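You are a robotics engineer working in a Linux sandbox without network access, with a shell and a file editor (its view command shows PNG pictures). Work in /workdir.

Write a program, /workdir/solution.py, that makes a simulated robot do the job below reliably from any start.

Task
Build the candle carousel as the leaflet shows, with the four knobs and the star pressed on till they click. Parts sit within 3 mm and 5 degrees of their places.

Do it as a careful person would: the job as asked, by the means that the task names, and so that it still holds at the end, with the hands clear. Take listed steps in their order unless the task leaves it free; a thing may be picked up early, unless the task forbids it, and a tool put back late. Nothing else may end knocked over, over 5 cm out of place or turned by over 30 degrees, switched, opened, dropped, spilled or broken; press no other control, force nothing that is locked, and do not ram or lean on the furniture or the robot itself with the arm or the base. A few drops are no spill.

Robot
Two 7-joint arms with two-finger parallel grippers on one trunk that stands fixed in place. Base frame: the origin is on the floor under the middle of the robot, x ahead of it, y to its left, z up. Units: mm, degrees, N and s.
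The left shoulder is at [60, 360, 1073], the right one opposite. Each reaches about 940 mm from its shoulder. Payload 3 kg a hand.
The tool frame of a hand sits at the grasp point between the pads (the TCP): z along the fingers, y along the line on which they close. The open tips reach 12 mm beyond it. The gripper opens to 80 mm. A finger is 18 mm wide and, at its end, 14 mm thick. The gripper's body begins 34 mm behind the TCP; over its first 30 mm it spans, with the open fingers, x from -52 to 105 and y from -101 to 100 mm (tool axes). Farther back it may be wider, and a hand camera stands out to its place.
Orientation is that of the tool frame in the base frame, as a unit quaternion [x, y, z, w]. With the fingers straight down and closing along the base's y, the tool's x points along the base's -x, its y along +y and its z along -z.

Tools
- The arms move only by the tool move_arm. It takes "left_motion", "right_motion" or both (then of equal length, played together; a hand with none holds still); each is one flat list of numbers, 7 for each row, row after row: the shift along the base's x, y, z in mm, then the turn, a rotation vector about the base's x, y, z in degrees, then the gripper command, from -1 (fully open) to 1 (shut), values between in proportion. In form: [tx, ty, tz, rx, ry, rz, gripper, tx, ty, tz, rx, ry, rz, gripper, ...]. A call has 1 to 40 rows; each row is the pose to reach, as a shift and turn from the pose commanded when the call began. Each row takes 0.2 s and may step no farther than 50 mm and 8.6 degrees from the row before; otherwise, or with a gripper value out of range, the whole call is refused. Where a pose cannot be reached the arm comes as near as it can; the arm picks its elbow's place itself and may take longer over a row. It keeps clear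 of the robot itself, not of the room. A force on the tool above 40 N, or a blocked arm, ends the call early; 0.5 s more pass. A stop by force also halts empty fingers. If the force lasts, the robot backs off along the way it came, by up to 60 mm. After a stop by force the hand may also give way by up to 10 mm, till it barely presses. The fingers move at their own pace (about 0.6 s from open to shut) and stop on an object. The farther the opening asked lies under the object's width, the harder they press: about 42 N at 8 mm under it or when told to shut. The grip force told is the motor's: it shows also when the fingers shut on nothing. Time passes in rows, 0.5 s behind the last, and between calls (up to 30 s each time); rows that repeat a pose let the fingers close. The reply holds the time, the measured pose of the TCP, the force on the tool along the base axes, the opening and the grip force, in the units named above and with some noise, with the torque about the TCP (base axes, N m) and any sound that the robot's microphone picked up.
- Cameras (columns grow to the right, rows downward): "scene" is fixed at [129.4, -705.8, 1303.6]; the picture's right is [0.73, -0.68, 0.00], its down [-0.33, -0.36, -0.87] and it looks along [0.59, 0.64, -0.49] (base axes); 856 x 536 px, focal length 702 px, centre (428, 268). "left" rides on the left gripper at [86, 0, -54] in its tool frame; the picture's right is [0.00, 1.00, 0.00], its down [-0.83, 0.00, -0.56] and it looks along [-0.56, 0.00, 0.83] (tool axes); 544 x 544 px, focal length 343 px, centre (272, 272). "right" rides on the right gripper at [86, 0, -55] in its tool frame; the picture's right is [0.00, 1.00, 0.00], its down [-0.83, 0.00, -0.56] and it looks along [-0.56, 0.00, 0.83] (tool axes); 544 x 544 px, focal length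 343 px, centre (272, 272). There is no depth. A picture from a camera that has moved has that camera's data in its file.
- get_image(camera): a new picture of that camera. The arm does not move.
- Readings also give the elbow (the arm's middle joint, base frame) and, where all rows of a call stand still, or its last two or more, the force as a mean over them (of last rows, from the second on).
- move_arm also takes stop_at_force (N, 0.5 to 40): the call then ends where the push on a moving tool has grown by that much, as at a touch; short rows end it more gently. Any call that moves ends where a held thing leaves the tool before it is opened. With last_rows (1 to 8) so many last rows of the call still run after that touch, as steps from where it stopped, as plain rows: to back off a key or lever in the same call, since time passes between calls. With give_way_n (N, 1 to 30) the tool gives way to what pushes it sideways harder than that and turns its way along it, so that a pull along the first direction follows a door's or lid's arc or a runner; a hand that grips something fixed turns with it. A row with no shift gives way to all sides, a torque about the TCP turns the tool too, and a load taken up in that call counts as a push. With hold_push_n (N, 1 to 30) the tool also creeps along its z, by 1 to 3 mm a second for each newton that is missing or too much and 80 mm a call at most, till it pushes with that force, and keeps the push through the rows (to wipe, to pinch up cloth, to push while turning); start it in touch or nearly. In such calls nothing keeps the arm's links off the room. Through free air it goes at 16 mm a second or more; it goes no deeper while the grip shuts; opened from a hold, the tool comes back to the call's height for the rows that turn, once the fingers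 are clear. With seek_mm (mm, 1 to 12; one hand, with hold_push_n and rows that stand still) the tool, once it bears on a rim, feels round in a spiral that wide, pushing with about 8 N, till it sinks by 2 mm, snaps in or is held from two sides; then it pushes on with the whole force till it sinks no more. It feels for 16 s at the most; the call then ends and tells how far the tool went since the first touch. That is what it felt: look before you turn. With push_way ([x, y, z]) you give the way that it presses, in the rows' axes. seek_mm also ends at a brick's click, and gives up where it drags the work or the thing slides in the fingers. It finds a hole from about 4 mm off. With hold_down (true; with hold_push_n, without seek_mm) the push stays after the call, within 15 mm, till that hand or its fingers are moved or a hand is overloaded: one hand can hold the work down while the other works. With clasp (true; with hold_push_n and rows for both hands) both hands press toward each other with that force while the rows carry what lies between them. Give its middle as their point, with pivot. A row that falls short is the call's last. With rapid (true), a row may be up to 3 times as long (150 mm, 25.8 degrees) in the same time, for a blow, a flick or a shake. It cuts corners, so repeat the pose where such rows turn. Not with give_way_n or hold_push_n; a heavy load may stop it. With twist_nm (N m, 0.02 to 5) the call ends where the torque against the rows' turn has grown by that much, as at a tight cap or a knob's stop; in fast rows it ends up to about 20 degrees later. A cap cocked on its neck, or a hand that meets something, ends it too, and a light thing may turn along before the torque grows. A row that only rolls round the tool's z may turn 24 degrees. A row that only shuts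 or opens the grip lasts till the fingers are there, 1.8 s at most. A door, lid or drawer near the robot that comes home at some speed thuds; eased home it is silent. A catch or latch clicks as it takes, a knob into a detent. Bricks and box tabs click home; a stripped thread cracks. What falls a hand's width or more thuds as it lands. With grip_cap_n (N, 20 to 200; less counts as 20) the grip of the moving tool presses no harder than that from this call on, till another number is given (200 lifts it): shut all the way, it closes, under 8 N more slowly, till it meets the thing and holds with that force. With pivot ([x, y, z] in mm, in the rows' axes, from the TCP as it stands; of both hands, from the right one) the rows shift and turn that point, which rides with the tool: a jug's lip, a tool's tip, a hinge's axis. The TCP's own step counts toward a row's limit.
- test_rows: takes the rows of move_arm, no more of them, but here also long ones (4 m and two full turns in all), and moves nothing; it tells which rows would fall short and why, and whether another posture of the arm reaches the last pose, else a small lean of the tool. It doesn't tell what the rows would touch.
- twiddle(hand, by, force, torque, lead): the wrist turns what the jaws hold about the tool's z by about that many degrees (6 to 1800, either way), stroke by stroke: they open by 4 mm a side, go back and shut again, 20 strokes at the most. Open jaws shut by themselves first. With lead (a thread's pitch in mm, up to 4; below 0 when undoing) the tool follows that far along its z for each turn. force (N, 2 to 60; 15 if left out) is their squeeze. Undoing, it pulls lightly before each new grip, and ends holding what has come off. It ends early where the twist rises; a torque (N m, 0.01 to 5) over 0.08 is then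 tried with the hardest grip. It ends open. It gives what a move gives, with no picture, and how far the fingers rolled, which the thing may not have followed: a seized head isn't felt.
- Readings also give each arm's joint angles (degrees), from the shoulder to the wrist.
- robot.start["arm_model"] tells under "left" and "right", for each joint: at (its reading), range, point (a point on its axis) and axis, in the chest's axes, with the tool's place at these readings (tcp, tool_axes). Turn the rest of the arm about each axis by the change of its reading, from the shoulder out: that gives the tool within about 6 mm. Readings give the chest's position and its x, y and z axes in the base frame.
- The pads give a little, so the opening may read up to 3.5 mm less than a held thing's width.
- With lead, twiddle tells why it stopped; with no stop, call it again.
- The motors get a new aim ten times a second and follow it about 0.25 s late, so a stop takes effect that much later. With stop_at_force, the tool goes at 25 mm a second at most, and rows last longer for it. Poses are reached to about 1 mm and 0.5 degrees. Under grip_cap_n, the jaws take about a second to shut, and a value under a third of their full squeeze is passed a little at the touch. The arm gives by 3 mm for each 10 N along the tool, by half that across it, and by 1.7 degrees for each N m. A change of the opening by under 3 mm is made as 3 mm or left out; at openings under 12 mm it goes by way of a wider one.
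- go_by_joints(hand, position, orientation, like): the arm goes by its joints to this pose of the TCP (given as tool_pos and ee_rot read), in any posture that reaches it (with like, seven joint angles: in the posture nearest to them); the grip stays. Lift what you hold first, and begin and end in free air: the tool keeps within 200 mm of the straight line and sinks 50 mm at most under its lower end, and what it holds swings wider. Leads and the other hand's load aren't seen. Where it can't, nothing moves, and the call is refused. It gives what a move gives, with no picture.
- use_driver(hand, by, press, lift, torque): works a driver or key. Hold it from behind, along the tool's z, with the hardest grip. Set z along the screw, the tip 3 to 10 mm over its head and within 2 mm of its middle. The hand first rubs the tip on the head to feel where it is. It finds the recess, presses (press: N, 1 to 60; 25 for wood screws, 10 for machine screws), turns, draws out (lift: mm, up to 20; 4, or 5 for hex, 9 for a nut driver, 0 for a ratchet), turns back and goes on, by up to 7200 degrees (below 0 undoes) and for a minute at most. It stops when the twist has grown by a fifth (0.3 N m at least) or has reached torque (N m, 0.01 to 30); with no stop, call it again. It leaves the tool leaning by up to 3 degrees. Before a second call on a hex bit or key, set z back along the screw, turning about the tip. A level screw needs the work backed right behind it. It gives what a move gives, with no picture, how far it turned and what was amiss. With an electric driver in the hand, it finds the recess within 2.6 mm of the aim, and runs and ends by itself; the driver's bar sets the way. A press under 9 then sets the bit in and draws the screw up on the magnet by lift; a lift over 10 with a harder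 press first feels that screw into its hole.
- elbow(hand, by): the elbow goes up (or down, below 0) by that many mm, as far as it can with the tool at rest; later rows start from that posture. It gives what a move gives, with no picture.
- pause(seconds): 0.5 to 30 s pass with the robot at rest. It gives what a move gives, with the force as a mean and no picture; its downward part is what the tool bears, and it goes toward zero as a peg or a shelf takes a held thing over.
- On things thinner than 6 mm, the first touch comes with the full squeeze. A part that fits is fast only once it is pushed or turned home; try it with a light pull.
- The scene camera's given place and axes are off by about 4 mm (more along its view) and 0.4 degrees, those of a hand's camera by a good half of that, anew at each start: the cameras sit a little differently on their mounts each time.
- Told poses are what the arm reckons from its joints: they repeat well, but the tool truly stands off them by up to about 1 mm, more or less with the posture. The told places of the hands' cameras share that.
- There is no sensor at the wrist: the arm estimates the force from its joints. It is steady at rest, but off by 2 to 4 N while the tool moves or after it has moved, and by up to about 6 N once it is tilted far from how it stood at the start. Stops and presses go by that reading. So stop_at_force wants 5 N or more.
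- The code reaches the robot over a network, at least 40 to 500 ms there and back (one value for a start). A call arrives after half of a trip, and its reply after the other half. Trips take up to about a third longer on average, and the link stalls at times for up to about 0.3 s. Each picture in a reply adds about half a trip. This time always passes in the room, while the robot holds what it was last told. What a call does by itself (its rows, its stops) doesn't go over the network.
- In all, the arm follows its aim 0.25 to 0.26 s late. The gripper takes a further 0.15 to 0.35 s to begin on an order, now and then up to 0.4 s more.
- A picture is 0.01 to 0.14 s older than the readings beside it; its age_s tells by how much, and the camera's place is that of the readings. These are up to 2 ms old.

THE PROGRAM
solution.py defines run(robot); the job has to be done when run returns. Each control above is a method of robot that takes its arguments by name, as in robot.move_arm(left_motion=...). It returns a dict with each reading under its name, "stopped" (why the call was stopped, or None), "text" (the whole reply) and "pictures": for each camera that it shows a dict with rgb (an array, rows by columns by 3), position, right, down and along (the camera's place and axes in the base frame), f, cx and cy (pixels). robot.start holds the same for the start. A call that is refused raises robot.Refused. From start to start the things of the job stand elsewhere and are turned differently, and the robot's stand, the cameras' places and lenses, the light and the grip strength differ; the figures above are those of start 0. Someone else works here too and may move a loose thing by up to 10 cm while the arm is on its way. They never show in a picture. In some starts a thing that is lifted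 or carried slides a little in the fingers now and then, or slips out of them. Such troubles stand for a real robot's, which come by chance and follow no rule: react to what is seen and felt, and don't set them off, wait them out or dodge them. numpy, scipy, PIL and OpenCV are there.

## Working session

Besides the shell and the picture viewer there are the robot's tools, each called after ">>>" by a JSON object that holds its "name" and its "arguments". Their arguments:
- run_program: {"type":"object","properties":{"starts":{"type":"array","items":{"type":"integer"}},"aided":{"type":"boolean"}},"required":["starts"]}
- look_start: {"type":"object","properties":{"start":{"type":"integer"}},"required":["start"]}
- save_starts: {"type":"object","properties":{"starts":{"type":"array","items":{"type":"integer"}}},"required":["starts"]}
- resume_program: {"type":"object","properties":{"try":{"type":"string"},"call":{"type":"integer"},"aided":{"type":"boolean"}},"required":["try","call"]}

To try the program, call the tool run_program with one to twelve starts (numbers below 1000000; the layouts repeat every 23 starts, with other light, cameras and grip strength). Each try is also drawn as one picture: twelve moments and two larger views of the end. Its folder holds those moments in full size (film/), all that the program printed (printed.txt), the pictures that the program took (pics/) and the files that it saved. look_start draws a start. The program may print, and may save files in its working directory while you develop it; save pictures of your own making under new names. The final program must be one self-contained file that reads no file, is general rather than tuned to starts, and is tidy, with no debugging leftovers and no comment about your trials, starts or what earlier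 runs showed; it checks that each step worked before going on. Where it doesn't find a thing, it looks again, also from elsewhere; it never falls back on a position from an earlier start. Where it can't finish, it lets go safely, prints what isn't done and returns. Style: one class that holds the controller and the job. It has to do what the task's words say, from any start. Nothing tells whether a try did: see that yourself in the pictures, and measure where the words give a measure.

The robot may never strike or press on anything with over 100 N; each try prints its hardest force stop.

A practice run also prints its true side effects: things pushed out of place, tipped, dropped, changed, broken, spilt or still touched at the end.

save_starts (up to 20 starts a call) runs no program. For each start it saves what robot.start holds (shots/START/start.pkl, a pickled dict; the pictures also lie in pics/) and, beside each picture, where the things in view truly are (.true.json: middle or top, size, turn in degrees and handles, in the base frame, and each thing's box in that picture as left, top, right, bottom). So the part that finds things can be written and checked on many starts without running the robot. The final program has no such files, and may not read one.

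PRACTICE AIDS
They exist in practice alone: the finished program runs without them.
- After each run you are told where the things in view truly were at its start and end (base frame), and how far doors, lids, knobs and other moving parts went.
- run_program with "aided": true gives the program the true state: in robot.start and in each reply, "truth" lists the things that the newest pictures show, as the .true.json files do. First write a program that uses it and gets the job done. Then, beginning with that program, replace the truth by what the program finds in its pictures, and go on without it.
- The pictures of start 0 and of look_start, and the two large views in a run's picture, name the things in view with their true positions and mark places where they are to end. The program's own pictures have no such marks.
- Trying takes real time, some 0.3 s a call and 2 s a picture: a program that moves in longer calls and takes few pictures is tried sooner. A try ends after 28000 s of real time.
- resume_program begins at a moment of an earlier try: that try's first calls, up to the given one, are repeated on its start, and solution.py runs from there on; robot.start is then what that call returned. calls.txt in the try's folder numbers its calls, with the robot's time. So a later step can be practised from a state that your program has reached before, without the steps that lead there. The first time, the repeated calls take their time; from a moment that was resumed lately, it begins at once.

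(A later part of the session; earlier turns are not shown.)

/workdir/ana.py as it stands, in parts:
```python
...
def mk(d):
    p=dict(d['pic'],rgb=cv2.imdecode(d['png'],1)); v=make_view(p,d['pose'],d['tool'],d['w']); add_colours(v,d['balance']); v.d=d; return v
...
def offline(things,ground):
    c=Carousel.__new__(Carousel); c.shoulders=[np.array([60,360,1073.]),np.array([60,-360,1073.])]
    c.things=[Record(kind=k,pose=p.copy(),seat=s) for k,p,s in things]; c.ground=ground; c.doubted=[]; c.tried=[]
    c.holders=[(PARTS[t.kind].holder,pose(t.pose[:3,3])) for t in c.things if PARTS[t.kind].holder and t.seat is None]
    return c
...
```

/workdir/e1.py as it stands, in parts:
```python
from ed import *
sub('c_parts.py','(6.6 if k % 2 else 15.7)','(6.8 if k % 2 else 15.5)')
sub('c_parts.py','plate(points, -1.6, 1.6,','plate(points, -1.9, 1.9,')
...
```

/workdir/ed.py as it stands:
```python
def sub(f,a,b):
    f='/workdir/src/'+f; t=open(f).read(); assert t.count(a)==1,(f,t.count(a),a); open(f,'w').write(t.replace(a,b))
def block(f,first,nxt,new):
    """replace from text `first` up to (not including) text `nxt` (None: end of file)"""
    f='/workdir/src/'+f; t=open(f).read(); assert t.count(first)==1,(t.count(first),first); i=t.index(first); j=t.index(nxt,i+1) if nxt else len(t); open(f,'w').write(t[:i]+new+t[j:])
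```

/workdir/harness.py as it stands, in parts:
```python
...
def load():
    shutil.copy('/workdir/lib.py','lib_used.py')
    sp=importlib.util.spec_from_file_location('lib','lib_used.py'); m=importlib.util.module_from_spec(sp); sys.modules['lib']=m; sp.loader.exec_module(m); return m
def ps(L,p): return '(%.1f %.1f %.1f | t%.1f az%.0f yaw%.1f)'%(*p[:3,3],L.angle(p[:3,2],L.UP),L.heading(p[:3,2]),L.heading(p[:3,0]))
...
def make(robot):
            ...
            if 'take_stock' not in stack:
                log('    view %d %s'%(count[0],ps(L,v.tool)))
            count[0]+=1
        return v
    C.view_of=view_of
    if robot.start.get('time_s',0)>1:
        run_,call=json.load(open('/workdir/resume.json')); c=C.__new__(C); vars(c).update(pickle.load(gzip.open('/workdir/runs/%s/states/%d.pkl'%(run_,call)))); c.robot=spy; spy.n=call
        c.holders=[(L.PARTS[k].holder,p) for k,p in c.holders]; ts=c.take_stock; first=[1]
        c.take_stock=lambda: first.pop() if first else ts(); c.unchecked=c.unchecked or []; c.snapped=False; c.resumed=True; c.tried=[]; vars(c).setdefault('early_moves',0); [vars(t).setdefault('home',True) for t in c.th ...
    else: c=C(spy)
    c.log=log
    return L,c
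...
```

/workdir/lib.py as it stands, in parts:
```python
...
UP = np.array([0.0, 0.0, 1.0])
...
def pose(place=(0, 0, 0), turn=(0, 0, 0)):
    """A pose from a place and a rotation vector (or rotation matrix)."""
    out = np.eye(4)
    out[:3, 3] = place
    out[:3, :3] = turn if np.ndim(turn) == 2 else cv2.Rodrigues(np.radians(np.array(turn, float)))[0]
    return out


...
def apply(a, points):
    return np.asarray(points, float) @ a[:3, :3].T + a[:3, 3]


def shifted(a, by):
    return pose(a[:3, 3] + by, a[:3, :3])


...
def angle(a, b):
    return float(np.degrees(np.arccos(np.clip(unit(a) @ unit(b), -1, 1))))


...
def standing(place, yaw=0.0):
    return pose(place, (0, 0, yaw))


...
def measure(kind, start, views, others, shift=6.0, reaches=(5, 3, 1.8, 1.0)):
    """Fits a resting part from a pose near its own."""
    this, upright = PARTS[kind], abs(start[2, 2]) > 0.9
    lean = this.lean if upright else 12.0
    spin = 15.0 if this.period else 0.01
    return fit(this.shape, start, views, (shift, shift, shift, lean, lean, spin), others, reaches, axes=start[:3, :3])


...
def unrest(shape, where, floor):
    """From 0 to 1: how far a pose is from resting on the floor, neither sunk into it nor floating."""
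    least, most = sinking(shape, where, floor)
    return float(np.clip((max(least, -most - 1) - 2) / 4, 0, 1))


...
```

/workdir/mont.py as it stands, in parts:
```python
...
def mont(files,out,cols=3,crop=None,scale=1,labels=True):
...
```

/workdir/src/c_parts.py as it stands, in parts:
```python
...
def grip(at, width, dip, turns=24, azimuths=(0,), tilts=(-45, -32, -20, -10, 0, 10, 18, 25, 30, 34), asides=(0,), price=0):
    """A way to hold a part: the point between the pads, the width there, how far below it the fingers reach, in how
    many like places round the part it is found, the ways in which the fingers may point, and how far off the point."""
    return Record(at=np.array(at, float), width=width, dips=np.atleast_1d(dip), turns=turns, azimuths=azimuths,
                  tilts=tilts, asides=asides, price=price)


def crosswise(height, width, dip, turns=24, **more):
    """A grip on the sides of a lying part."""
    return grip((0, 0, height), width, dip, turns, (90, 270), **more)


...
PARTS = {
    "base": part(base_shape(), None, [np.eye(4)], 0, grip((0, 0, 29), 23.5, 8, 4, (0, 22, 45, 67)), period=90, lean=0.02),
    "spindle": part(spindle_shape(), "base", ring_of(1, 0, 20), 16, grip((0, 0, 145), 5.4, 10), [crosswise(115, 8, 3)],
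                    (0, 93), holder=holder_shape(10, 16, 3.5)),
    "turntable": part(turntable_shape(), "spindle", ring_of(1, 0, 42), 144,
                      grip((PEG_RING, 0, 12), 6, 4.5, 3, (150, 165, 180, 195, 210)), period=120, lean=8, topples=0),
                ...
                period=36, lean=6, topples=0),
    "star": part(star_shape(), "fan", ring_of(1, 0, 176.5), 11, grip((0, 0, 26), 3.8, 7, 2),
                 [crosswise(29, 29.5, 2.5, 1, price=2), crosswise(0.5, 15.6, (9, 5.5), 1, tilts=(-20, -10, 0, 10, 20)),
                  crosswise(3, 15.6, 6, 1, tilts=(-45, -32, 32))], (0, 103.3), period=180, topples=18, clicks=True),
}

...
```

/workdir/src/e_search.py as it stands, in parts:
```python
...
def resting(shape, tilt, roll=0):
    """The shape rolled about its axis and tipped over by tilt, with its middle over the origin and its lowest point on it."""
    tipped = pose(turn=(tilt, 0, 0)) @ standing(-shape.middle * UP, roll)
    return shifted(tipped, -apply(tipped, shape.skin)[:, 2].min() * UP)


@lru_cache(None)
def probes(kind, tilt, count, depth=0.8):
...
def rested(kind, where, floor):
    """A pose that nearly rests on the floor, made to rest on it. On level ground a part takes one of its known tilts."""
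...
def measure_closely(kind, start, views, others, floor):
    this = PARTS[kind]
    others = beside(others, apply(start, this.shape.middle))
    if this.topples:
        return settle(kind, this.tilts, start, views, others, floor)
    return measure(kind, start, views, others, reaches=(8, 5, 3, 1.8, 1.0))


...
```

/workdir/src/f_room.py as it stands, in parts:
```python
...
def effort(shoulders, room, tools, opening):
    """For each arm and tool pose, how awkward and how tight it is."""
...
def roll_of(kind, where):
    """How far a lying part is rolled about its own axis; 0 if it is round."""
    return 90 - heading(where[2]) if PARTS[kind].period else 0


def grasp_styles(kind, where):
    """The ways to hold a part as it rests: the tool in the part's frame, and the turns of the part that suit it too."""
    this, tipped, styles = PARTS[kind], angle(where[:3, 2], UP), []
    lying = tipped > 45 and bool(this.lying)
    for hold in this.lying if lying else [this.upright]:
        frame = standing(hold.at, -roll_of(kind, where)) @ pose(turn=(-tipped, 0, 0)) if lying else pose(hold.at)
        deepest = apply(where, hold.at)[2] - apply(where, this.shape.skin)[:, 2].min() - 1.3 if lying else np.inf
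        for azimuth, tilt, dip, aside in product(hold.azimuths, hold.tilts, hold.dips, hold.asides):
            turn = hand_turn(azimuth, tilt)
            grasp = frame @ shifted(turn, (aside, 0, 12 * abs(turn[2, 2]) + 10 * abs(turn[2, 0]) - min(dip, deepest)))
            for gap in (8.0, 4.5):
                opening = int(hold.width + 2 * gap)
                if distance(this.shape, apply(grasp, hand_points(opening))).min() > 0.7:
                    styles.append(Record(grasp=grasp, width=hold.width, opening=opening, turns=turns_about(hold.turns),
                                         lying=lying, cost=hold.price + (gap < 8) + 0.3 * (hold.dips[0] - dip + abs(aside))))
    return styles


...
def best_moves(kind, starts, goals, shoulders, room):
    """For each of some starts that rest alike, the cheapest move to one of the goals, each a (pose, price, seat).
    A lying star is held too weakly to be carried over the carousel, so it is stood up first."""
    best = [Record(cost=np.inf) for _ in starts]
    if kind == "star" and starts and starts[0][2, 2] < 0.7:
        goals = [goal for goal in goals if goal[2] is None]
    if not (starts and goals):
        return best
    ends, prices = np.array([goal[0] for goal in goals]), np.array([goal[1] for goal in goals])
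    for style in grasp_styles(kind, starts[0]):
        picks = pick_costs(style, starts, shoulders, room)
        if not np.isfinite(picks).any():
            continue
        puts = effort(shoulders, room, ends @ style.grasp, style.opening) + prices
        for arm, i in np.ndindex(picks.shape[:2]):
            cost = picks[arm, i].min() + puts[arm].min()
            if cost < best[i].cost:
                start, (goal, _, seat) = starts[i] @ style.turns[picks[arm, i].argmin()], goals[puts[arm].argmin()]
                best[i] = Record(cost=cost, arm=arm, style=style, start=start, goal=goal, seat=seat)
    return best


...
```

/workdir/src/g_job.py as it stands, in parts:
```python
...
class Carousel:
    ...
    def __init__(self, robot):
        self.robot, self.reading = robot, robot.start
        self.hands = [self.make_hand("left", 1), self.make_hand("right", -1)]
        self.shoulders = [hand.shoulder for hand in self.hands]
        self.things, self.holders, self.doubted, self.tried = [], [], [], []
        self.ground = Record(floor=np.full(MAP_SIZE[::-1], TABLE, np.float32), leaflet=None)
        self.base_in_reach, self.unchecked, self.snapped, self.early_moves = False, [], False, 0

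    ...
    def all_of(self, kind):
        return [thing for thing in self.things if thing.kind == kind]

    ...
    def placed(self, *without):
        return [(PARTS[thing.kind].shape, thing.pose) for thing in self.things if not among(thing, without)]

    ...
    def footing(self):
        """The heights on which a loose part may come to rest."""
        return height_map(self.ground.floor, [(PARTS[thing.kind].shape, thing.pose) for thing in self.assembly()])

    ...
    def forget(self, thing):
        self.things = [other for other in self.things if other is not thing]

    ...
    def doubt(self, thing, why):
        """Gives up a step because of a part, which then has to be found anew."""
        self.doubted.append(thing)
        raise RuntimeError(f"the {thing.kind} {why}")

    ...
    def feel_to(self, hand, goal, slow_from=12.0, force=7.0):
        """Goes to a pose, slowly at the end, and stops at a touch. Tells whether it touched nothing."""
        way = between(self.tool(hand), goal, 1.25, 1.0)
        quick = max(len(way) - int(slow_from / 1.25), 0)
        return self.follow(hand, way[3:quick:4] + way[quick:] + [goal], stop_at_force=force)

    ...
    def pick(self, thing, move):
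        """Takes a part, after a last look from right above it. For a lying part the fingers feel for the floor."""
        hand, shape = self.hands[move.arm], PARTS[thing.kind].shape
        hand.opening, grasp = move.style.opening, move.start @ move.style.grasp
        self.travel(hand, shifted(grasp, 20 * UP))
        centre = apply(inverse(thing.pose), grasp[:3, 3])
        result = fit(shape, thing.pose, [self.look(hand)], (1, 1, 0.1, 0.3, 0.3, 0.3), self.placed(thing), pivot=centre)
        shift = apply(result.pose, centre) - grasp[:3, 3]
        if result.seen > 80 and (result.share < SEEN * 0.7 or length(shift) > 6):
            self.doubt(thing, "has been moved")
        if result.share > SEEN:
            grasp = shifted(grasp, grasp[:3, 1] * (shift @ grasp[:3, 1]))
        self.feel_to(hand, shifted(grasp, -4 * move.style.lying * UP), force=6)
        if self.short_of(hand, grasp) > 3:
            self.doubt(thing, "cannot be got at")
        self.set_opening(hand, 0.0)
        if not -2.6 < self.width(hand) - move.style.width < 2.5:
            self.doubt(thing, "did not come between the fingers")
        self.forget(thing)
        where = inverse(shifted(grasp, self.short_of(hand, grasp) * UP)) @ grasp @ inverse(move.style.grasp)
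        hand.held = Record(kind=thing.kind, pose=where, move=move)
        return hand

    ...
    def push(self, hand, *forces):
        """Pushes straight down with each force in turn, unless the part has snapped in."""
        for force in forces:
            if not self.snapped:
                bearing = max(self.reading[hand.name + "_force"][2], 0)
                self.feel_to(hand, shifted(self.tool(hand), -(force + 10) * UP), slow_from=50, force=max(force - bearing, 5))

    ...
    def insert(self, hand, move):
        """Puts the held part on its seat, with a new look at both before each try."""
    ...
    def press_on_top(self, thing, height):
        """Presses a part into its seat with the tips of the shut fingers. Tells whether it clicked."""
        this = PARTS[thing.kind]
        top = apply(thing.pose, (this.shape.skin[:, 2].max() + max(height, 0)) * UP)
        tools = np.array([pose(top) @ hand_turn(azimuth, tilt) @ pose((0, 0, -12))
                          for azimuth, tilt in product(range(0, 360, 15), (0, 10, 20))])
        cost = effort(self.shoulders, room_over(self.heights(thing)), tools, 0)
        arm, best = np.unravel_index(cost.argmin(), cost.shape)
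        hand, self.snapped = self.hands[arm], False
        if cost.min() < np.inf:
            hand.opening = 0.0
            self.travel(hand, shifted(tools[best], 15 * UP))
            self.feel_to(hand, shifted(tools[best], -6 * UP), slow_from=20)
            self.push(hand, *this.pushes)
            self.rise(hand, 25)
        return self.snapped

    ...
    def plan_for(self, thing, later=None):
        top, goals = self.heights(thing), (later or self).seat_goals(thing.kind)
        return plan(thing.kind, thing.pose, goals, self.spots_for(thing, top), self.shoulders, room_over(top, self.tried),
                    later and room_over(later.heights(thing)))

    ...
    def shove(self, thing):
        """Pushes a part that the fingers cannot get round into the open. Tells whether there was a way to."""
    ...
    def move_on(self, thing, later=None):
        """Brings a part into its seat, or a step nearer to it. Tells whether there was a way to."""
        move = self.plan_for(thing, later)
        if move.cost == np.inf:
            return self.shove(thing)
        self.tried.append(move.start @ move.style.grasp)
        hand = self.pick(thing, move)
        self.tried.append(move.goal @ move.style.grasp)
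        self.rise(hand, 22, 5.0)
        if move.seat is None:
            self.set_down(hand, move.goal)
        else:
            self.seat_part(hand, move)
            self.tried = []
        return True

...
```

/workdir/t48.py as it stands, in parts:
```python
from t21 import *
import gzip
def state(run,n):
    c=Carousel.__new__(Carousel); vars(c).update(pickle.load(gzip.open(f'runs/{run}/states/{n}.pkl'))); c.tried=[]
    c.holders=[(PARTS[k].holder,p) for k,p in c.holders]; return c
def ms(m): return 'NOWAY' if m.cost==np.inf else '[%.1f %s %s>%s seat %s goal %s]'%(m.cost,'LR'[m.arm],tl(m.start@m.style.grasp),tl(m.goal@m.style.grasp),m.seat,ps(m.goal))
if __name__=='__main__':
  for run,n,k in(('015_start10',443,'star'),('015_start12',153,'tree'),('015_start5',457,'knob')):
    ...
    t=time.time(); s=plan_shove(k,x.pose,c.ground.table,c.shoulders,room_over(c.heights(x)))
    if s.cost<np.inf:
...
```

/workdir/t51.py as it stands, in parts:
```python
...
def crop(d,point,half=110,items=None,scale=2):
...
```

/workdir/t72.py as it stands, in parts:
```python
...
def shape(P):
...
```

>>> {"name": "resume_program", "arguments": {"try": "022_start36", "call": 449}}

```text
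start 36: the program ran to its end; ended at 3287 s after 951 calls; force stops 0; side effects: carousel star is still touched; picture: runs/035_start36/film.png
truly, at the start (base frame, mm): carousel base middle [760.0, 7.0, 758.0], turned -90.0 degrees; steel spindle middle [804.0, 187.0, 833.0], turned -101.0 degrees; white turntable middle [642.0, 442.0, 768.0], turned 109.0 degrees; fir tree middle [643.0, 258.0, 775.0], turned 79.0 degrees; fir tree middle [590.0, 288.0, 775.0], turned 180.0 degrees; fir tree middle [744.0, 228.0, 775.0], turned 54.0 degrees; turned pillar middle [845.0, -145.0, 814.0], turned -90.0 degrees; turned pillar middle [844.0, -200.0, 814.0], turned -90.0 degrees; turned pillar middle [785.0, -145.0, 814.0], turned -90.0 degrees; turned pillar middle [784.0, -200.0, 814.0], turned -90.0 degrees; red cross brace middle [872.0, -315.0, 758.0], turned -87.0 degrees; little red candle middle [690.0, -155.0, 778.0], turned -90.0 degrees; little red candle middle [689.0, -221.0, 778.0], turned -90.0 degrees; little red candle middle [689.0, -287.0, 778.0], turned -90.0 degrees; little red candle middle [689.0, -353.0, 778.0], turned -90.0 degrees; fan wheel middle [859.0, 345.0, 759.0], turned 155.0 degrees
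truly, at the end (base frame, mm): carousel base middle [637.0, 43.0, 758.0], turned -93.0 degrees; steel spindle middle [637.0, 43.0, 843.0], turned -114.0 degrees; white turntable middle [638.0, 43.0, 795.0], turned 21.0 degrees; fir tree middle [658.0, 68.0, 815.0], turned -5.0 degrees; fir tree middle [649.0, 12.0, 815.0], turned -130.0 degrees; fir tree middle [606.0, 48.0, 815.0], turned 62.0 degrees; turned pillar middle [585.0, -4.0, 824.0], turned -78.0 degrees; turned pillar middle [590.0, 95.0, 824.0], turned -92.0 degrees; turned pillar middle [684.0, -9.0, 824.0], turned -18.0 degrees; turned pillar middle [689.0, 90.0, 824.0], turned -63.0 degrees; red cross brace middle [637.0, 42.0, 877.0], turned -48.0 degrees; little red candle middle [642.0, 124.0, 791.0], turned -61.0 degrees; little red candle middle [557.0, 48.0, 791.0], turned -62.0 degrees; little red candle middle [718.0, 39.0, 791.0], turned -168.0 degrees; little red candle middle [633.0, -37.0, 791.0], turned -41.0 degrees; fan wheel middle [637.0, 43.0, 905.0], turned 81.0 degrees
Hitch: the star is not where it was
Hitch: the star did not come between the fingers
Hitch: the star did not come between the fingers
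Hitch: the star did not come between the fingers
Hitch: the star did not come between the fingers
Hitch: the star did not come between the fingers
Hitch: the star did not come between the fingers
Hitch: the star did not come between the fingers
Hitch: the star did not come between the fingers
Hitch: the star did not come between the fingers
Hitch: the star did not come between the fingers
Hitch: the star did not come between the fingers
Hitch: the star did not come between the fingers
Hitch: the star did not come between the fingers
Hitch: the star did not come between the fingers
l s17/34 U s17/34 U s17/34 U ! s17/18 ! s17/18 ! s17/17 ! s17/17 ! s17/17 ! s17/18 ! s17/18 ! s17/17 ! s17/18 ! s17/17 ! s17/18 ! s17/17 ! s17/17 ! s17/17 !
```

```bash
cd /workdir; grep -n -v "^ *#\|stock \|look_at\|> plan_for\|< plan_for\|> measure_held\|> let_go" runs/035_start36/log.txt | sed -n 45,125p | cut -c1-215
```

```text
109:    view 15 (718.4 343.7 802.4 | t128.4 az-111 yaw-115.2)
111:     fit measure_held 0.36/490 (718.1 340.7 774.1 | t16.7 az-119 yaw-30.8) d[-2.5 -5.8  0. ]
112: < measure_held True
116: < let_go (718.7 341.3 751.7 | t17.7 az-120 yaw-30.0)
118:> inspect star(718.7 341.3 751.7 | t0.0 az-116 yaw-30.0)  [187]
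121:    view 16 (718.9 341.8 840.8 | t179.8 az-165 yaw-165.0)
123:    view 17 (718.8 341.0 840.1 | t179.7 az-46 yaw120.2)
124:   = star(719.3 342.3 748.0 | t0.0 az154 yaw149.3)
125:> pick star(719.3 342.3 748.0 | t0.0 az154 yaw149.3) move[1.6 arm0 seatNone open19 pick(719.3 342.3 782.1 | t155.0 az-31 yaw149.3) put(720.4 371.1 782.4 | t152.4 az8 yaw37.3)]  [199]
127:    view 18 (718.4 342.1 802.2 | t154.9 az-30 yaw149.2)
130:     fit pick 0.45/466 (717.6 343.1 747.9 | t0.4 az160 yaw149.6) d[-1.6  0.8 -0.1]
132:> set_down left (745.0 381.0 761.0 | t51.0 az-158 yaw-134.3)  [212]
135:    view 19 (719.0 370.9 803.1 | t152.4 az8 yaw37.3)
137:     fit measure_held 0.53/402 (744.5 381.0 780.8 | t48.8 az-159 yaw-134.4) d[4.4 3.7 4.2]
138: < measure_held True
142: < let_go (745.7 380.8 760.7 | t51.1 az-158 yaw-134.2)
144:> inspect star(745.0 381.0 758.5 | t103.0 az-158 yaw-68.1)  [230]
148:    view 20 (723.6 372.5 818.3 | t179.6 az161 yaw-165.2)
150:    view 21 (723.4 372.6 818.0 | t179.9 az46 yaw119.9)
151:   = star(731.0 395.2 758.5 | t103.3 az-155 yaw-67.3)
156:> pick star(731.0 395.2 758.5 | t103.3 az-155 yaw-67.3) move[9.4 arm0 seatNone open45 pick(705.4 383.3 764.9 | t146.0 az25 yaw-155.1) put(729.4 383.2 778.8 | t128.4 az78 yaw84.5)]  [247]
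158:    view 22 (704.6 383.2 785.4 | t146.0 az25 yaw-155.1)
161:     fit pick 0.37/513 (729.6 394.7 758.3 | t103.1 az-155 yaw-67.1) d[-1.4 -0.5 -0.2]
163:> set_down left (731.5 387.1 750.2 | t18.0 az90 yaw180.0)  [264]
166:    view 23 (729.5 384.1 802.5 | t128.4 az78 yaw85.0)
168:     fit measure_held 0.41/489 (731.3 386.7 774.6 | t16.7 az91 yaw179.3) d[-0.2  0.5  0.5]
169: < measure_held True
173: < let_go (732.0 387.6 750.7 | t17.5 az89 yaw180.0)
175:> inspect star(732.0 387.6 750.7 | t0.0 az-91 yaw-180.0)  [282]
179:    view 24 (732.1 387.8 839.5 | t179.6 az113 yaw-165.0)
181:    view 25 (731.2 387.6 839.8 | t180.0 az-110 yaw119.9)
182:   = star(731.6 387.1 748.0 | t0.0 az174 yaw-179.4)
183:> pick star(731.6 387.1 748.0 | t0.0 az174 yaw-179.4) move[1.0 arm0 seatNone open19 pick(731.6 387.1 782.4 | t150.0 az1 yaw-179.4) put(730.3 233.0 782.6 | t156.8 az145 yaw179.1)]  [296]
185:    view 26 (731.8 387.3 802.7 | t150.2 az1 yaw-179.7)
188:     fit pick 0.38/480 (729.6 387.4 747.9 | t0.4 az-136 yaw-179.6) d[-2.   0.3 -0.1]
190:> set_down left (704.5 240.0 761.0 | t51.0 az-15 yaw8.7)  [310]
192:    view 27 (730.1 233.3 804.2 | t156.8 az145 yaw179.3)
194:     fit measure_held 0.51/380 (705.1 241.3 778.3 | t51.0 az-16 yaw9.1) d[0.7 1.  0.7]
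195: < measure_held True
199: < let_go (704.5 239.8 760.0 | t50.8 az-15 yaw8.7)
201:> inspect star(704.5 240.0 758.5 | t103.0 az-15 yaw74.8)  [324]
204:    view 28 (727.6 233.6 818.3 | t179.5 az176 yaw179.6)
206:    view 29 (726.8 234.2 817.9 | t180.0 az67 yaw105.4)
207:!! inspect: RuntimeError('the star is not where it was')
208:> free_hands   [334]
245:> inspect star(707.5 239.5 756.3 | t72.6 az-13 yaw61.8)  [382]
249:    view 42 (730.1 234.5 828.5 | t179.9 az10 yaw-179.8)
251:    view 43 (729.6 234.1 828.2 | t179.7 az140 yaw105.0)
252:   = star(708.0 239.2 755.1 | t75.1 az-13 yaw22.4)
257:> pick star(708.0 239.2 755.1 | t75.1 az-13 yaw22.4) move[10.5 arm0 seatNone open45 pick(735.4 233.0 774.6 | t162.0 az167 yaw-12.8) put(636.1 261.2 781.4 | t124.3 az-148 yaw176.7)]  [405]
260:    view 44 (735.6 233.0 794.4 | t162.0 az166 yaw-12.7)
263:!! pick: RuntimeError('the star did not come between the fingers')
264:     fit pick 0.41/422 (708.8 238.8 755.1 | t75.1 az-12 yaw24.3) d[ 0.8 -0.4  0. ]
265:> free_hands   [418]
319:> inspect star(707.8 239.2 755.6 | t74.0 az-13 yaw60.9)  [526]
323:    view 69 (730.3 234.6 827.7 | t179.9 az-1 yaw179.9)
325:    view 70 (730.4 233.7 827.4 | t179.8 az156 yaw104.9)
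326:   = star(708.1 238.9 755.2 | t74.9 az-13 yaw-14.8)
331:> pick star(708.1 238.9 755.2 | t74.9 az-13 yaw-14.8) move[12.7 arm0 seatNone open45 pick(735.3 232.6 774.8 | t162.0 az167 yaw-12.9) put(635.2 263.1 780.8 | t121.1 az-138 yaw-175.0)]  [554]
334:    view 71 (735.0 232.7 795.1 | t162.2 az166 yaw-12.8)
337:!! pick: RuntimeError('the star did not come between the fingers')
338:     fit pick 0.44/373 (708.9 238.4 755.3 | t75.1 az-13 yaw-13.3) d[ 0.9 -0.5  0.1]
339:> free_hands   [569]
393:> inspect star(707.6 239.4 755.9 | t74.1 az-14 yaw65.1)  [677]
398:    view 96 (730.1 234.6 827.7 | t179.8 az-172 yaw-179.7)
400:    view 97 (729.5 233.8 827.2 | t179.8 az97 yaw104.8)
401:   = star(707.9 239.1 755.2 | t74.9 az-13 yaw-15.3)
406:> pick star(707.9 239.1 755.2 | t74.9 az-13 yaw-15.3) move[14.7 arm0 seatNone open45 pick(735.2 232.6 774.8 | t162.0 az167 yaw-13.4) put(666.0 294.8 780.7 | t121.1 az-108 yaw-145.0)]  [705]
409:    view 98 (735.2 233.0 794.5 | t161.8 az167 yaw-13.4)
412:!! pick: RuntimeError('the star did not come between the fingers')
413:     fit pick 0.42/371 (709.1 238.6 755.3 | t75.1 az-13 yaw-13.9) d[ 1.2 -0.5  0.1]
414:> free_hands   [720]
468:> inspect star(707.5 239.2 756.1 | t73.9 az-14 yaw63.1)  [833]
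473:    view 123 (729.6 233.8 827.5 | t179.8 az-105 yaw179.9)
475:    view 124 (730.0 233.5 827.6 | t179.5 az81 yaw105.2)
476:   = star(707.9 238.8 755.2 | t74.9 az-14 yaw-17.6)
481:> pick star(707.9 238.8 755.2 | t74.9 az-14 yaw-17.6) move[16.7 arm0 seatNone open45 pick(735.1 232.1 774.8 | t162.0 az166 yaw-13.7) put(645.7 261.6 780.7 | t120.9 az-138 yaw-174.6)]  [861]
484:    view 125 (734.9 232.8 795.0 | t161.9 az166 yaw-13.5)
487:!! pick: RuntimeError('the star did not come between the fingers')
488:     fit pick 0.42/369 (709.0 238.3 755.3 | t75.2 az-14 yaw-14.9) d[ 1.1 -0.5  0.1]
489:> free_hands   [877]
```

```bash
cd /workdir; python - <<'EOF'
from t51 import *
D=load('035_start36')
mont([crop(D.raw[i],(725,235,760),90) for i in (28,29,42,43,44,69)],'v/m.png',3,scale=1)
EOF
sed -n 261,263p runs/035_start36/log.txt | cut -c1-200
```

```text
  #595 1443s l n12 d(-0.3 -0.4 -23.9){'stop_at_force': 6} -> [735.2, 232.7, 770.8] F[2.6, 2.3, -0.2] w44.9 j[-10, 65, 32, 67, -31, 75, -168]  
  #596 1444s l n3 d(0.0 0.0 0.0) -> [735.3, 232.7, 770.9] F[2.7, 2.4, -0.1] w3.4 j[-10, 65, 32, 67, -31, 75, -168]  
!! pick: RuntimeError('the star did not come between the fingers')
```

View /workdir/v/m.png

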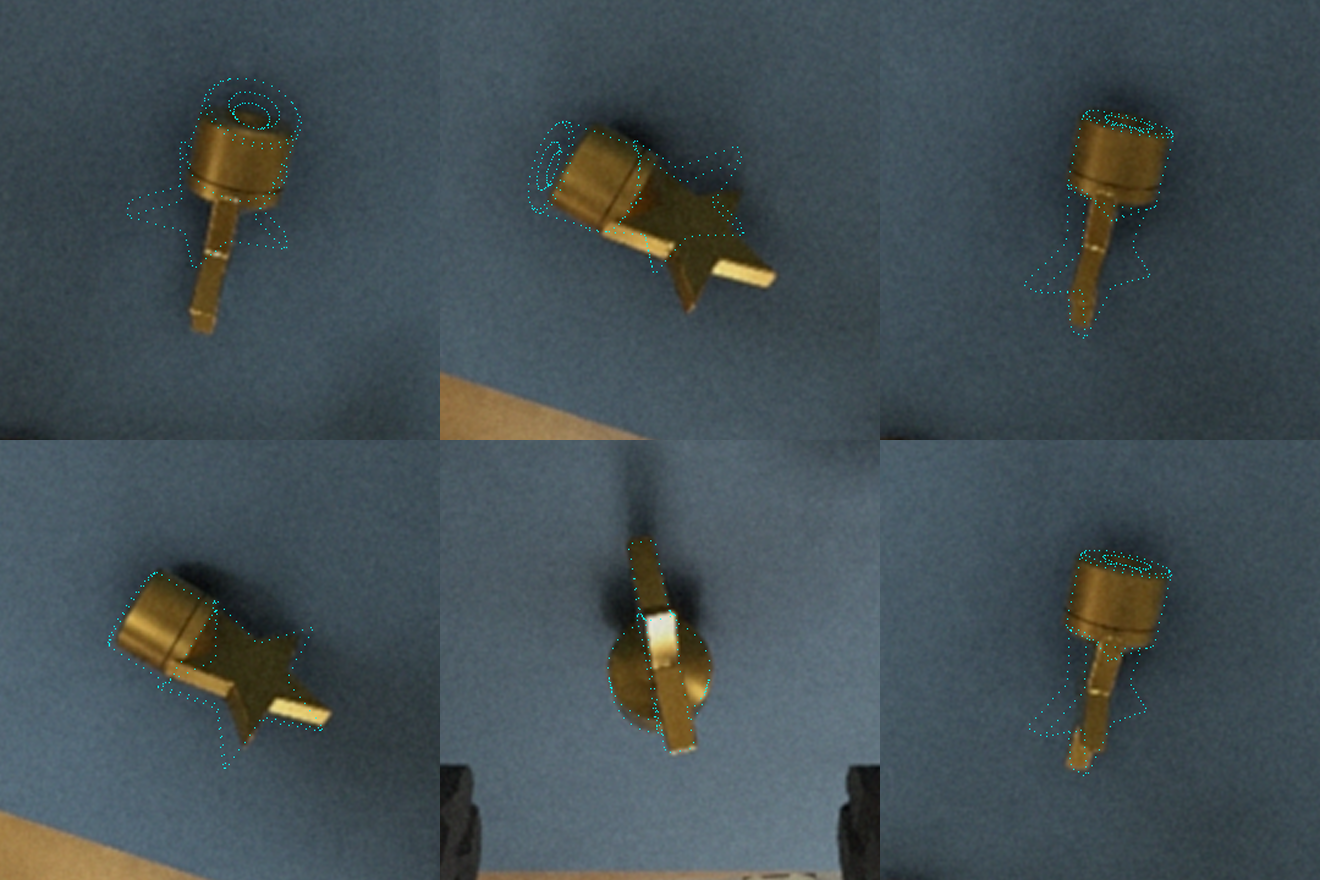

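```bash
cd /workdir; grep -n "def make_shape" -A22 src/b_shapes.py; grep -n "resting(\|\.tilts" src/*.py | cut -c1-170
```

```text
87:def make_shape(*pieces):
88-    """Joins pieces, leaving out flush seams and whatever lies inside another piece."""
89-    shape = Record(pieces=pieces)
90-    rows = np.vstack([np.column_stack([p.rows, np.full(len(p.rows), COLOURS.index(p.colour))]) for p in pieces])
91-    beyond = np.sort([distance(shape, rows[:, :3] + 0.8 * rows[:, k:k + 3]) for k in (6, 9)], axis=0)
92-    seam = (abs(beyond[0]) < 0.3) & (beyond[1] > 0.3)
93-    rows = rows[(distance(shape, rows[:, :3]) > -0.4) & ~seam]
94-    skin = np.vstack([p.skin for p in pieces])
95-    shape.skin = skin[distance(shape, skin) > -0.4]
96-    shape.point, shape.tangent, shape.side_a, shape.side_b = rows[:, :12].reshape(-1, 4, 3).transpose(1, 0, 2).copy()
97-    shape.span, shape.colour = rows[:, 12], rows[:, 13].astype(int)
98-    shape.sharp = (shape.side_a * shape.side_b).sum(1) < 0.85
99-    shape.middle = (skin.min(0) + skin.max(0)) / 2
100-    shape.radius = np.linalg.norm(skin - shape.middle, axis=1).max() + 1
101-    return shape
102-
103-
104-def distance(shape, points):
105-    """Signed distance from points in the shape's frame to its surface."""
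106-    best = np.full(len(points), 1e3)
107-    for piece in shape.pieces:
108-        local = apply(piece.into, points)
109-        flat = local[:, :2] if piece.bounds else np.column_stack([np.hypot(local[:, 0], local[:, 1]), local[:, 2]])
src/e_search.py:46:def resting(shape, tilt, roll=0):
src/e_search.py:56:    where = resting(shape, tilt)
src/e_search.py:83:    tall = max(apply(resting(shape, tilt), shape.skin)[:, 2].max() for tilt in (0, *tilts))
src/e_search.py:103:        found += [(score[i], standing(places[i], yaw) @ resting(shape, tilt)) for i in peaks(score, places, most)]
src/e_search.py:111:    pairs = {colour: np.vstack(pair) - resting(shape, 0)[:3, 3] for colour, pair in probes(kind, 0, 100, 0.1).items()}
src/e_search.py:172:    excess = min((tipped - tilt for tilt in PARTS[kind].tilts), key=abs)
src/e_search.py:190:    for start in [near] + [standing(foot, yaw) @ resting(shape, tilt) for tilt, yaw in rests(kind, tilts, 10.0)]:
src/e_search.py:200:        return settle(kind, this.tilts, start, views, others, floor)
src/f_room.py:258:        for azimuth, tilt, dip, aside in product(hold.azimuths, hold.tilts, hold.dips, hold.asides):
src/f_room.py:306:    return [(shifted(rest @ turn @ resting(shape, lean), drop * UP), price + move.cost + 3 + lean / 10 + drop / 2, None)
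src/f_room.py:330:        goals, flat = goals + stands[::5], resting(this.shape, this.tilts[len(this.tilts) // 2], roll_of(kind, start))
src/g_job.py:252:        for tilts in dict.fromkeys([(0,) if this.holder else this.tilts, this.tilts]):
src/g_job.py:291:                         in find(kind, this.tilts, views, others, self.ground, floor, 1, box)[:1] if option.trust > 0.9]
```

```bash
cd /workdir; cat > /tmp/e.py <<'EOF'
import sys; sys.path.insert(0,'/workdir')
from ed import *
block('e_search.py','def resting(','@lru_cache','''def resting(shape, tilt, roll=0):
    """The shape rolled about its axis and tipped over, with its middle over the origin and its lowest point on it.
    A tilt below 0 puts it on its edge."""
    tipped = pose(turn=(tilt, 0, 0)) @ standing(-shape.middle * UP, roll + 90 * (tilt < 0))
    return shifted(tipped, -apply(tipped, shape.skin)[:, 2].min() * UP)


''')
sub('e_search.py','min((tipped - tilt for','min((tipped - abs(tilt) for')
sub('c_parts.py','''                  crosswise(3, 15.6, 6, 1, tilts=(-45, -32, 32))], (0, 103.3), period=180, topples=18, clicks=True),''','''                  crosswise(3, 15.6, 6, 1, tilts=(-45, -32, 32))],
                 (0, 103.3, -75.5), period=180, topples=18, clicks=True),''')
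sub('f_room.py','''    this, tipped, styles = PARTS[kind], angle(where[:3, 2], UP), []
    lying = tipped > 45 and bool(this.lying)
''','''    this, tipped, rolled, styles = PARTS[kind], angle(where[:3, 2], UP), roll_of(kind, where), []
    lying = tipped > 45 and bool(this.lying) and not 50 < rolled % 180 < 130
''')
sub('f_room.py','standing(hold.at, -roll_of(kind, where)) @','standing(hold.at, -rolled) @')
sub('f_room.py','''    if kind == "star" and starts and starts[0][2, 2] < 0.7:
        goals = [goal for goal in goals if goal[2] is None]
''','')
sub('f_room.py','''        puts = effort(shoulders, room, ends @ style.grasp, style.opening) + prices
''','''        puts = effort(shoulders, room, ends @ style.grasp, style.opening) + prices
        if kind == "star" and style.lying:
            puts[:, [seat is not None for _, _, seat in goals]] = np.inf
''')
sub('f_room.py','A lying star is held too weakly','A star that lies flat is held too weakly')
sub('g_job.py','self.base_in_reach, self.unchecked, self.snapped, self.early_moves = False, [], False, 0','self.base_in_reach, self.unchecked, self.snapped, self.early_moves, self.misses = False, [], False, 0, 0')
sub('g_job.py','''        self.feel_to(hand, shifted(grasp, -4 * move.style.lying * UP), force=6)
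''','''        self.misses += 1
        self.feel_to(hand, shifted(grasp, -4 * move.style.lying * UP), force=6)
''')
sub('g_job.py','''            self.doubt(thing, "did not come between the fingers")
        self.forget(thing)
''','''            self.doubt(thing, "did not come between the fingers")
        self.misses = 0
        self.forget(thing)
''')
sub('g_job.py','''        hand.opening = 0.0
        self.tried.append(push.tool)
''','''        hand.opening, self.misses = 0.0, 0
        self.tried.append(push.tool)
''')
sub('g_job.py','''        """Brings a part into its seat, or a step nearer to it. Tells whether there was a way to."""
        move = self.plan_for(thing, later)
''','''        """Brings a part into its seat, or a step nearer to it. Tells whether there was a way to.
        A lying part that the fingers have missed three times is first pushed to lie otherwise."""
        if self.misses > 2 and thing.pose[2, 2] < 0.7 and self.shove(thing):
            return True
        move = self.plan_for(thing, later)
''')
EOF
python /tmp/e.py; python build.py; sed -i "s/vars(c).setdefault('early_moves',0);/vars(c).setdefault('early_moves',0); c.misses=0;/" harness.py; sed -i 's/c.doubted=\[\]; c.tried=\[\]/c.doubted=[]; c.tried=[]; c.misses=0/' ana.py
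cat > /tmp/t.py <<'EOF'
import sys; sys.path.insert(0,'/workdir')
from t48 import *
c=state('022_start36',449); x=c.all_of('star')[0]; D=load('035_start36'); floor=c.footing()
for i in (28,42,20,0):
    vs=[mk(D.raw[j]) for j in (i,i+1)]; p=[p for k,p,s in D.raw[i]['things'] if k=='star'][0]; t=time.time()
    r=measure_closely('star',p,vs,c.placed(x),floor); x.pose=rested('star',r.pose,floor); print(ps(p),ps(r.pose),ps(x.pose),'%.2f %.0fs'%(r.share,time.time()-t),ms(c.plan_for(x)))
EOF
python /tmp/t.py
```

```text
(704.5 240.0 758.5 | t103.0 az-15 yaw74.8) (708.0 239.4 754.5 | t75.0 az-13 yaw22.5) (707.9 239.4 755.1 | t75.5 az-13 yaw23.4) 0.40 1s NOWAY
(707.5 239.5 756.3 | t72.6 az-13 yaw61.8) (708.0 239.2 754.2 | t75.1 az-13 yaw22.4) (708.0 239.2 755.1 | t75.5 az-13 yaw23.2) 0.40 1s NOWAY
(745.0 381.0 758.5 | t103.0 az-158 yaw-68.1) (724.9 397.1 755.9 | t76.2 az-90 yaw-17.1) (724.9 397.0 755.2 | t75.5 az-90 yaw-17.8) 0.18 1s NOWAY
(678.6 301.9 758.5 | t100.3 az-46 yaw42.2) (679.4 301.7 757.4 | t101.4 az-46 yaw42.8) (679.6 301.6 758.5 | t103.3 az-46 yaw42.6) 0.39 1s [14.5 L 0/-46>0/-120 seat None goal (662.2 324.7 758.5 | t103.3 az-120 yaw-31.6)]
```

```bash
cd /workdir; cat > /tmp/t.py <<'EOF'
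import sys; sys.path.insert(0,'/workdir')
from t48 import *
from t51 import crop
c=state('022_start36',449); x=c.all_of('star')[0]; D=load('035_start36'); floor=c.footing(); sh=PARTS['star'].shape
true=[p for k,p,s in D.raw[71]['things'] if k=='star'][0]; print(ps(true),roll_of('star',true)); ims=[]
for i in (28,42,69):
    vs=[mk(D.raw[j]) for j in (i,i+1)]; p=[p for k,p,s in D.raw[i]['things'] if k=='star'][0]
    r=measure('star',true,vs,[]); r2=measure_closely('star',p,vs,[],floor)
    for q in (r,r2):
        print(ps(q.pose),'%.2f %.0f %.0f'%(q.share,q.seen,q.score),unrest(sh,q.pose,floor),roll_of('star',q.pose))
        if i==42: ims+=[crop(D.raw[j],(725,235,760),70,[(sh,q.pose)]) for j in (i,i+1)]
x.pose=rested('star',true,floor); print(ms(c.plan_for(x)))
mont(ims,'v/m.png',2,scale=1)
EOF
python /tmp/t.py; cat src/d_vision.py | sed -n 75,150p
```

```text
(708.1 238.9 755.2 | t74.9 az-13 yaw-14.8) 269.4907324185438
(708.0 239.4 754.5 | t74.9 az-13 yaw22.4) 0.40 895 90 0.0 -79.6719075866362
(708.0 239.4 754.5 | t75.0 az-13 yaw22.5) 0.40 898 92 0.0 -79.68319314916806
(708.0 239.2 754.2 | t75.0 az-13 yaw22.3) 0.40 842 84 0.0 -79.73604020679264
(708.0 239.2 754.2 | t75.1 az-13 yaw22.4) 0.40 841 83 0.0 -79.70329314337843
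(708.0 238.9 754.7 | t74.9 az-13 yaw-14.9) 0.37 847 57 0.0 269.4492776072378
(708.1 238.9 754.7 | t74.9 az-13 yaw-14.9) 0.37 845 58 0.0 269.47386729385283
NOWAY
    eye = apply(inverse(where), view.pose[:3, 3])
    sight = eye - shape.point
    front_a, front_b = (shape.side_a * sight).sum(1) > 0, (shape.side_b * sight).sum(1) > 0
    outline = front_a != front_b
    index = np.flatnonzero(outline | (front_a & front_b & shape.sharp))
    index = index[in_frame(view, project(view, apply(where, shape.point[index])))]
    share = max(len(index) / (2 * most), 1)
    index = index[(np.arange(len(index)) * 0.618034 % 1) * share < 1]
    if shape.pieces:
        index = index[~hidden(shape, shape.point[index], eye, -0.3)]
    for other, place in list(others) + view.blockers:
        into = inverse(place)
        index = index[~hidden(other, apply(into @ where, shape.point[index]), apply(into, view.pose[:3, 3]), 0.3)]
    return Record(index=index, outline=outline[index], share=share)


def match_edges(shape, where, view, edges, reach, pivot):
    """Looks across each edge sample for the picture's edge: its offset in pixels, the trust in it, the
    offset's change with a shift and turn of the shape, and the length of edge (pixels) that the sample stands for."""
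    index, turn = edges.index, where[:3, :3]
    points = apply(where, shape.point[index])
    sight = points - view.pose[:3, 3]
    outward = (shape.side_a[index] + shape.side_b[index]) @ turn.T
    tangent = shape.tangent[index] @ turn.T
    across = np.cross(tangent, sight)
    across *= np.where((across * outward).sum(1) < 0, -1, 1)[:, None]
    across = np.where(shape.sharp[index, None], across, np.cross(sight, np.cross(outward, sight)))
    across = across @ view.pose[:3, :3]
    across /= np.maximum(np.hypot(across[:, 0], across[:, 1]), 1e-9)[:, None]
    normal, depth = across[:, :2], sight @ view.pose[:3, 2]
    pull = across @ view.pose[:3, :3].T * (view.f / depth)[:, None]
    slope = np.column_stack([pull, np.radians(np.cross(points - pivot, pull))])

    steps = np.arange(-np.ceil(2.2 * reach) - 1.5, np.ceil(2.2 * reach) + 1.6, 0.5 if reach < 3 else 1.0)
    spots = project(view, points)[:, None] + steps[:, None] * normal[:, None]
    side = normal[:, None, ::-1] * [0.7, -0.7]
    seen = sample(view.contrast, spots + side) + sample(view.contrast, spots - side)
    strength = np.linalg.norm(seen[:, 2:] - seen[:, :-2], axis=2) / (4 * (steps[1] - steps[0]))
    before, here, after = strength[:, :-2], strength[:, 1:-1], strength[:, 2:]
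    offset = steps[2:-2] + (steps[1] - steps[0]) * np.clip(
        0.5 * (before - after) / np.minimum(before - 2 * here + after, -1e-6), -0.5, 0.5)
    weight = ((here >= before) & (here > after)) * here ** 2 / (here ** 2 + 0.045 ** 2)
    if view.colours is not None:
        inner = np.clip(np.round(spots[:, 2:-2] - 2 * normal[:, None]).astype(int), 0,
                        np.array(view.rgb.shape[1::-1]) - 1)
        weight *= 0.15 + 0.85 * view.colours[shape.colour[index, None], inner[..., 1], inner[..., 0]]
    weight *= np.exp(-0.5 * (offset / reach) ** 2)
    keen = weight ** 2 * np.sqrt(here)
    offset = (keen * offset).sum(1) / (keen.sum(1) + 1e-12)
    extent = shape.span[index] * view.f / depth * np.linalg.norm(np.cross(tangent, unit(sight)), axis=1)
    return offset, weight.max(1), slope, extent * edges.share * np.where(edges.outline, 1.0, 0.6)


def fit(shape, start, views, slack, others=(), reaches=(5, 3, 1.8, 1.0), pivot=None, axes=None, prior=None):
    """Fits the shape's edges to the views. slack: how far it may shift along and turn about the given axes.
    Gives the pose, the share of its edges that were found, a score, and the doubt left in the six figures."""
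    prior = start if prior is None else prior
    pivot = shape.middle if pivot is None else np.array(pivot, float)
    frame = np.kron(np.eye(2), np.eye(3) if axes is None else axes)
    stiff = np.zeros((7, 7))
    stiff[:6, :6], stiff[6, 6] = frame @ np.diag(1 / np.square(np.array(slack, float))) @ frame.T, 1 / 0.25 ** 2
    where, bleed, normal = start, 0.0, stiff
    found = total = 0.0
    for stage, reach in enumerate(reaches):
        if stage != len(reaches) - 1 or not stage:
            edges = [visible_edges(shape, where, view, others) for view in views]
        for _ in range(3):
            centre = apply(where, pivot)
            away = np.r_[centre - apply(prior, pivot), turn_of(where[:3, :3] @ prior[:3, :3].T), bleed]
            normal, pull, found, total = stiff.copy(), -stiff @ away, 0.0, 0.0
            for view, seen in zip(views, edges):
                if len(seen.index):
                    offset, trust, slope, extent = match_edges(shape, where, view, seen, reach, centre)
                    slope = np.column_stack([slope, seen.outline])
                    weight = trust * extent / (8 * (0.2 + 0.25 * reach) ** 2)
                    normal += slope.T @ (slope * weight[:, None])
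```

View /workdir/v/m.png

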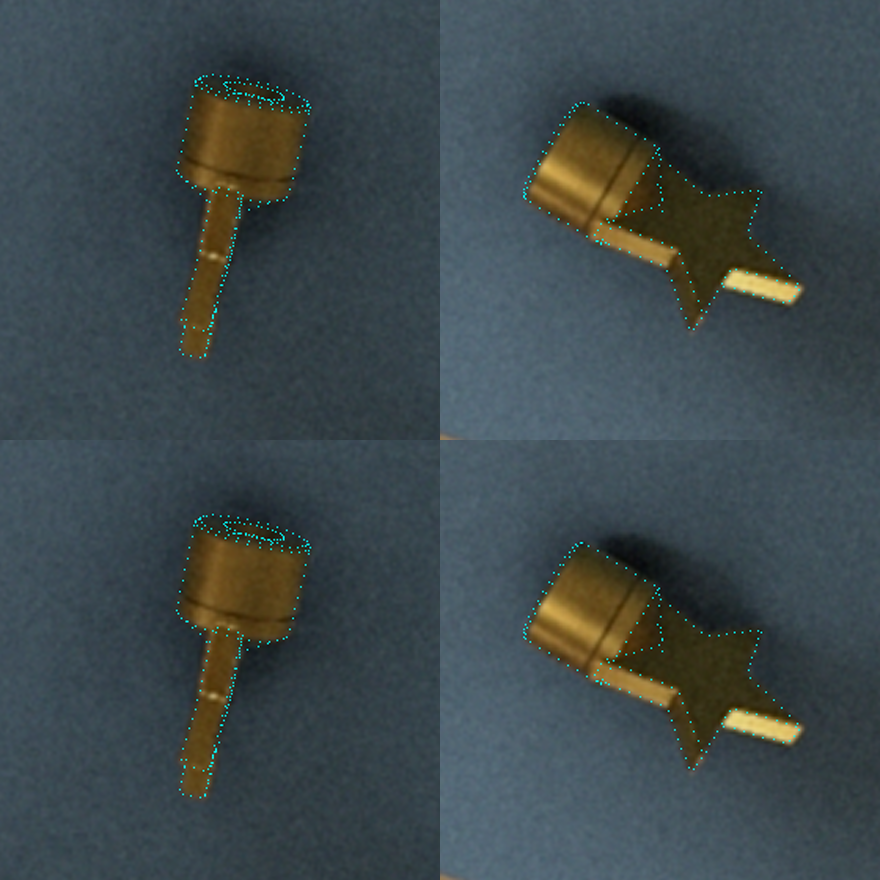

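```bash
cd /workdir; python - <<'EOF'
from ed import *
sub('c_parts.py','grip((0, 0, 26), 3.8, 7, 2),','grip((0, 0, 26), 3.8, 7, 2, asides=(0, -5, 5)),')
EOF
python build.py
cat > /tmp/t.py <<'EOF'
import sys; sys.path.insert(0,'/workdir')
from t48 import *
c=state('022_start36',449); x=c.all_of('star')[0]; floor=c.footing(); sh=PARTS['star'].shape
for yaw in range(0,360,45):
    x.pose=standing((715,300,748),yaw)@resting(sh,-75.5,8); t=time.time(); m=c.plan_for(x); print(ps(x.pose),ms(m),'%.0fs'%(time.time()-t))
EOF
python /tmp/t.py; (python t64.py > /tmp/dry.txt 2>&1; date) 
```

```text
(715.0 276.8 755.2 | t75.5 az90 yaw119.3) [3.4 L 31/-83>-45/-92 seat 0 goal (636.9 43.1 916.5 | t0.0 az0 yaw-92.4)] 0s
(731.4 283.6 755.2 | t75.5 az135 yaw164.3) [3.3 L 31/-38>-45/-92 seat 0 goal (636.9 43.1 916.5 | t0.0 az0 yaw-92.4)] 0s
(738.2 300.0 755.2 | t75.5 az180 yaw-150.7) [3.3 L 31/7>-45/-92 seat 0 goal (636.9 43.1 916.5 | t0.0 az0 yaw-92.4)] 0s
(731.4 316.4 755.2 | t75.5 az-135 yaw-105.7) [3.5 L 31/52>-45/-92 seat 0 goal (636.9 43.1 916.5 | t0.0 az0 yaw-92.4)] 0s
(715.0 323.2 755.2 | t75.5 az-90 yaw-60.7) NOWAY 1s
(698.6 316.4 755.2 | t75.5 az-45 yaw-15.7) NOWAY 1s
(691.8 300.0 755.2 | t75.5 az-0 yaw29.3) [6.4 L 31/-173>-45/-92 seat 0 goal (636.9 43.1 916.5 | t0.0 az0 yaw-92.4)] 0s
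(698.6 283.6 755.2 | t75.5 az45 yaw74.3) [3.8 L 31/-128>-45/-92 seat 0 goal (636.9 43.1 916.5 | t0.0 az0 yaw-92.4)] 0s
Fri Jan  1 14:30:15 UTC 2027
```

```bash
cd /workdir; cat /tmp/dry.txt | cut -c1-330
```

```text
014_start0 51s  knob:10>t90 p45 | star:10>t8 p29
022_start36 37s  star:15>t103 sock | star:9>t8 p34
014_start3 33s  star:11>t17 p25
014_start6 30s  
014_start7 30s  star:9>t8 p34
015_start9 42s  EARLY-star:13>t17 p18 | SHOVE(knob)
015_start1 31s  star:10>t8 p34
015_start10 39s  EARLY-tree:8>t3 p32 | star:13>t103 sock | star:9>t8 p34
015_start12 55s  knob:11>t90 p32 | star:13>t103 sock | star:9>t8 p34
015_start15 42s  EARLY-tree:10>t92 p34 | star:14>t103 sock | star:9>t8 p34
015_start19 59s  EARLY-tree:6>t0 p0 | knob:7>t90 p10 | star:11>t17 p30
015_start5 59s  EARLY-star:14>t103 sock | knob:16>t90 p34 | knob:5 p19 under | star:9>t8 p34
015_start8 33s  tree:5 p20 under
021_start25 36s  star:10>t8 p34
022_start27 108s ['star'] SHOVE(star) | SHOVE(star) | SHOVE(star) | SHOVE(star) | SHOVE(star) | SHOVE(star) | SHOVE(star) | SHOVE(star) | SHOVE(star) | SHOVE(star) | SHOVE(star) | SHOVE(star) | SHOVE(star) | SHOVE(star) | SHOVE(star) | SHOVE(star) | SHOVE(star) | SHOVE(star) | SHOVE(star) | SHOVE(star) | SHOVE(star) | SHOVE(star
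022_start34 75s  tree:7 p18 under | EARLY-star:19>t103 p31 | knob:11>t90 len | star:9>t8 p34
021_start37 39s  star:13>t103 sock | star:9>t8 p34
021_start39 40s  EARLY-star:14>t17 p17
022_start40 69s  EARLY-tree:9>t92 p20 | knob:12>t90 p0 | star:9>t8 p34
022_start45 59s  tree:9>t92 p30 | star:13>t103 sock | star:9>t8 p34
022_start18 46s  EARLY-knob:6>t0 p20 | star:13>t103 sock | star:9>t8 p34
022_start20 37s  star:14>t103 sock | star:9>t8 p34
```

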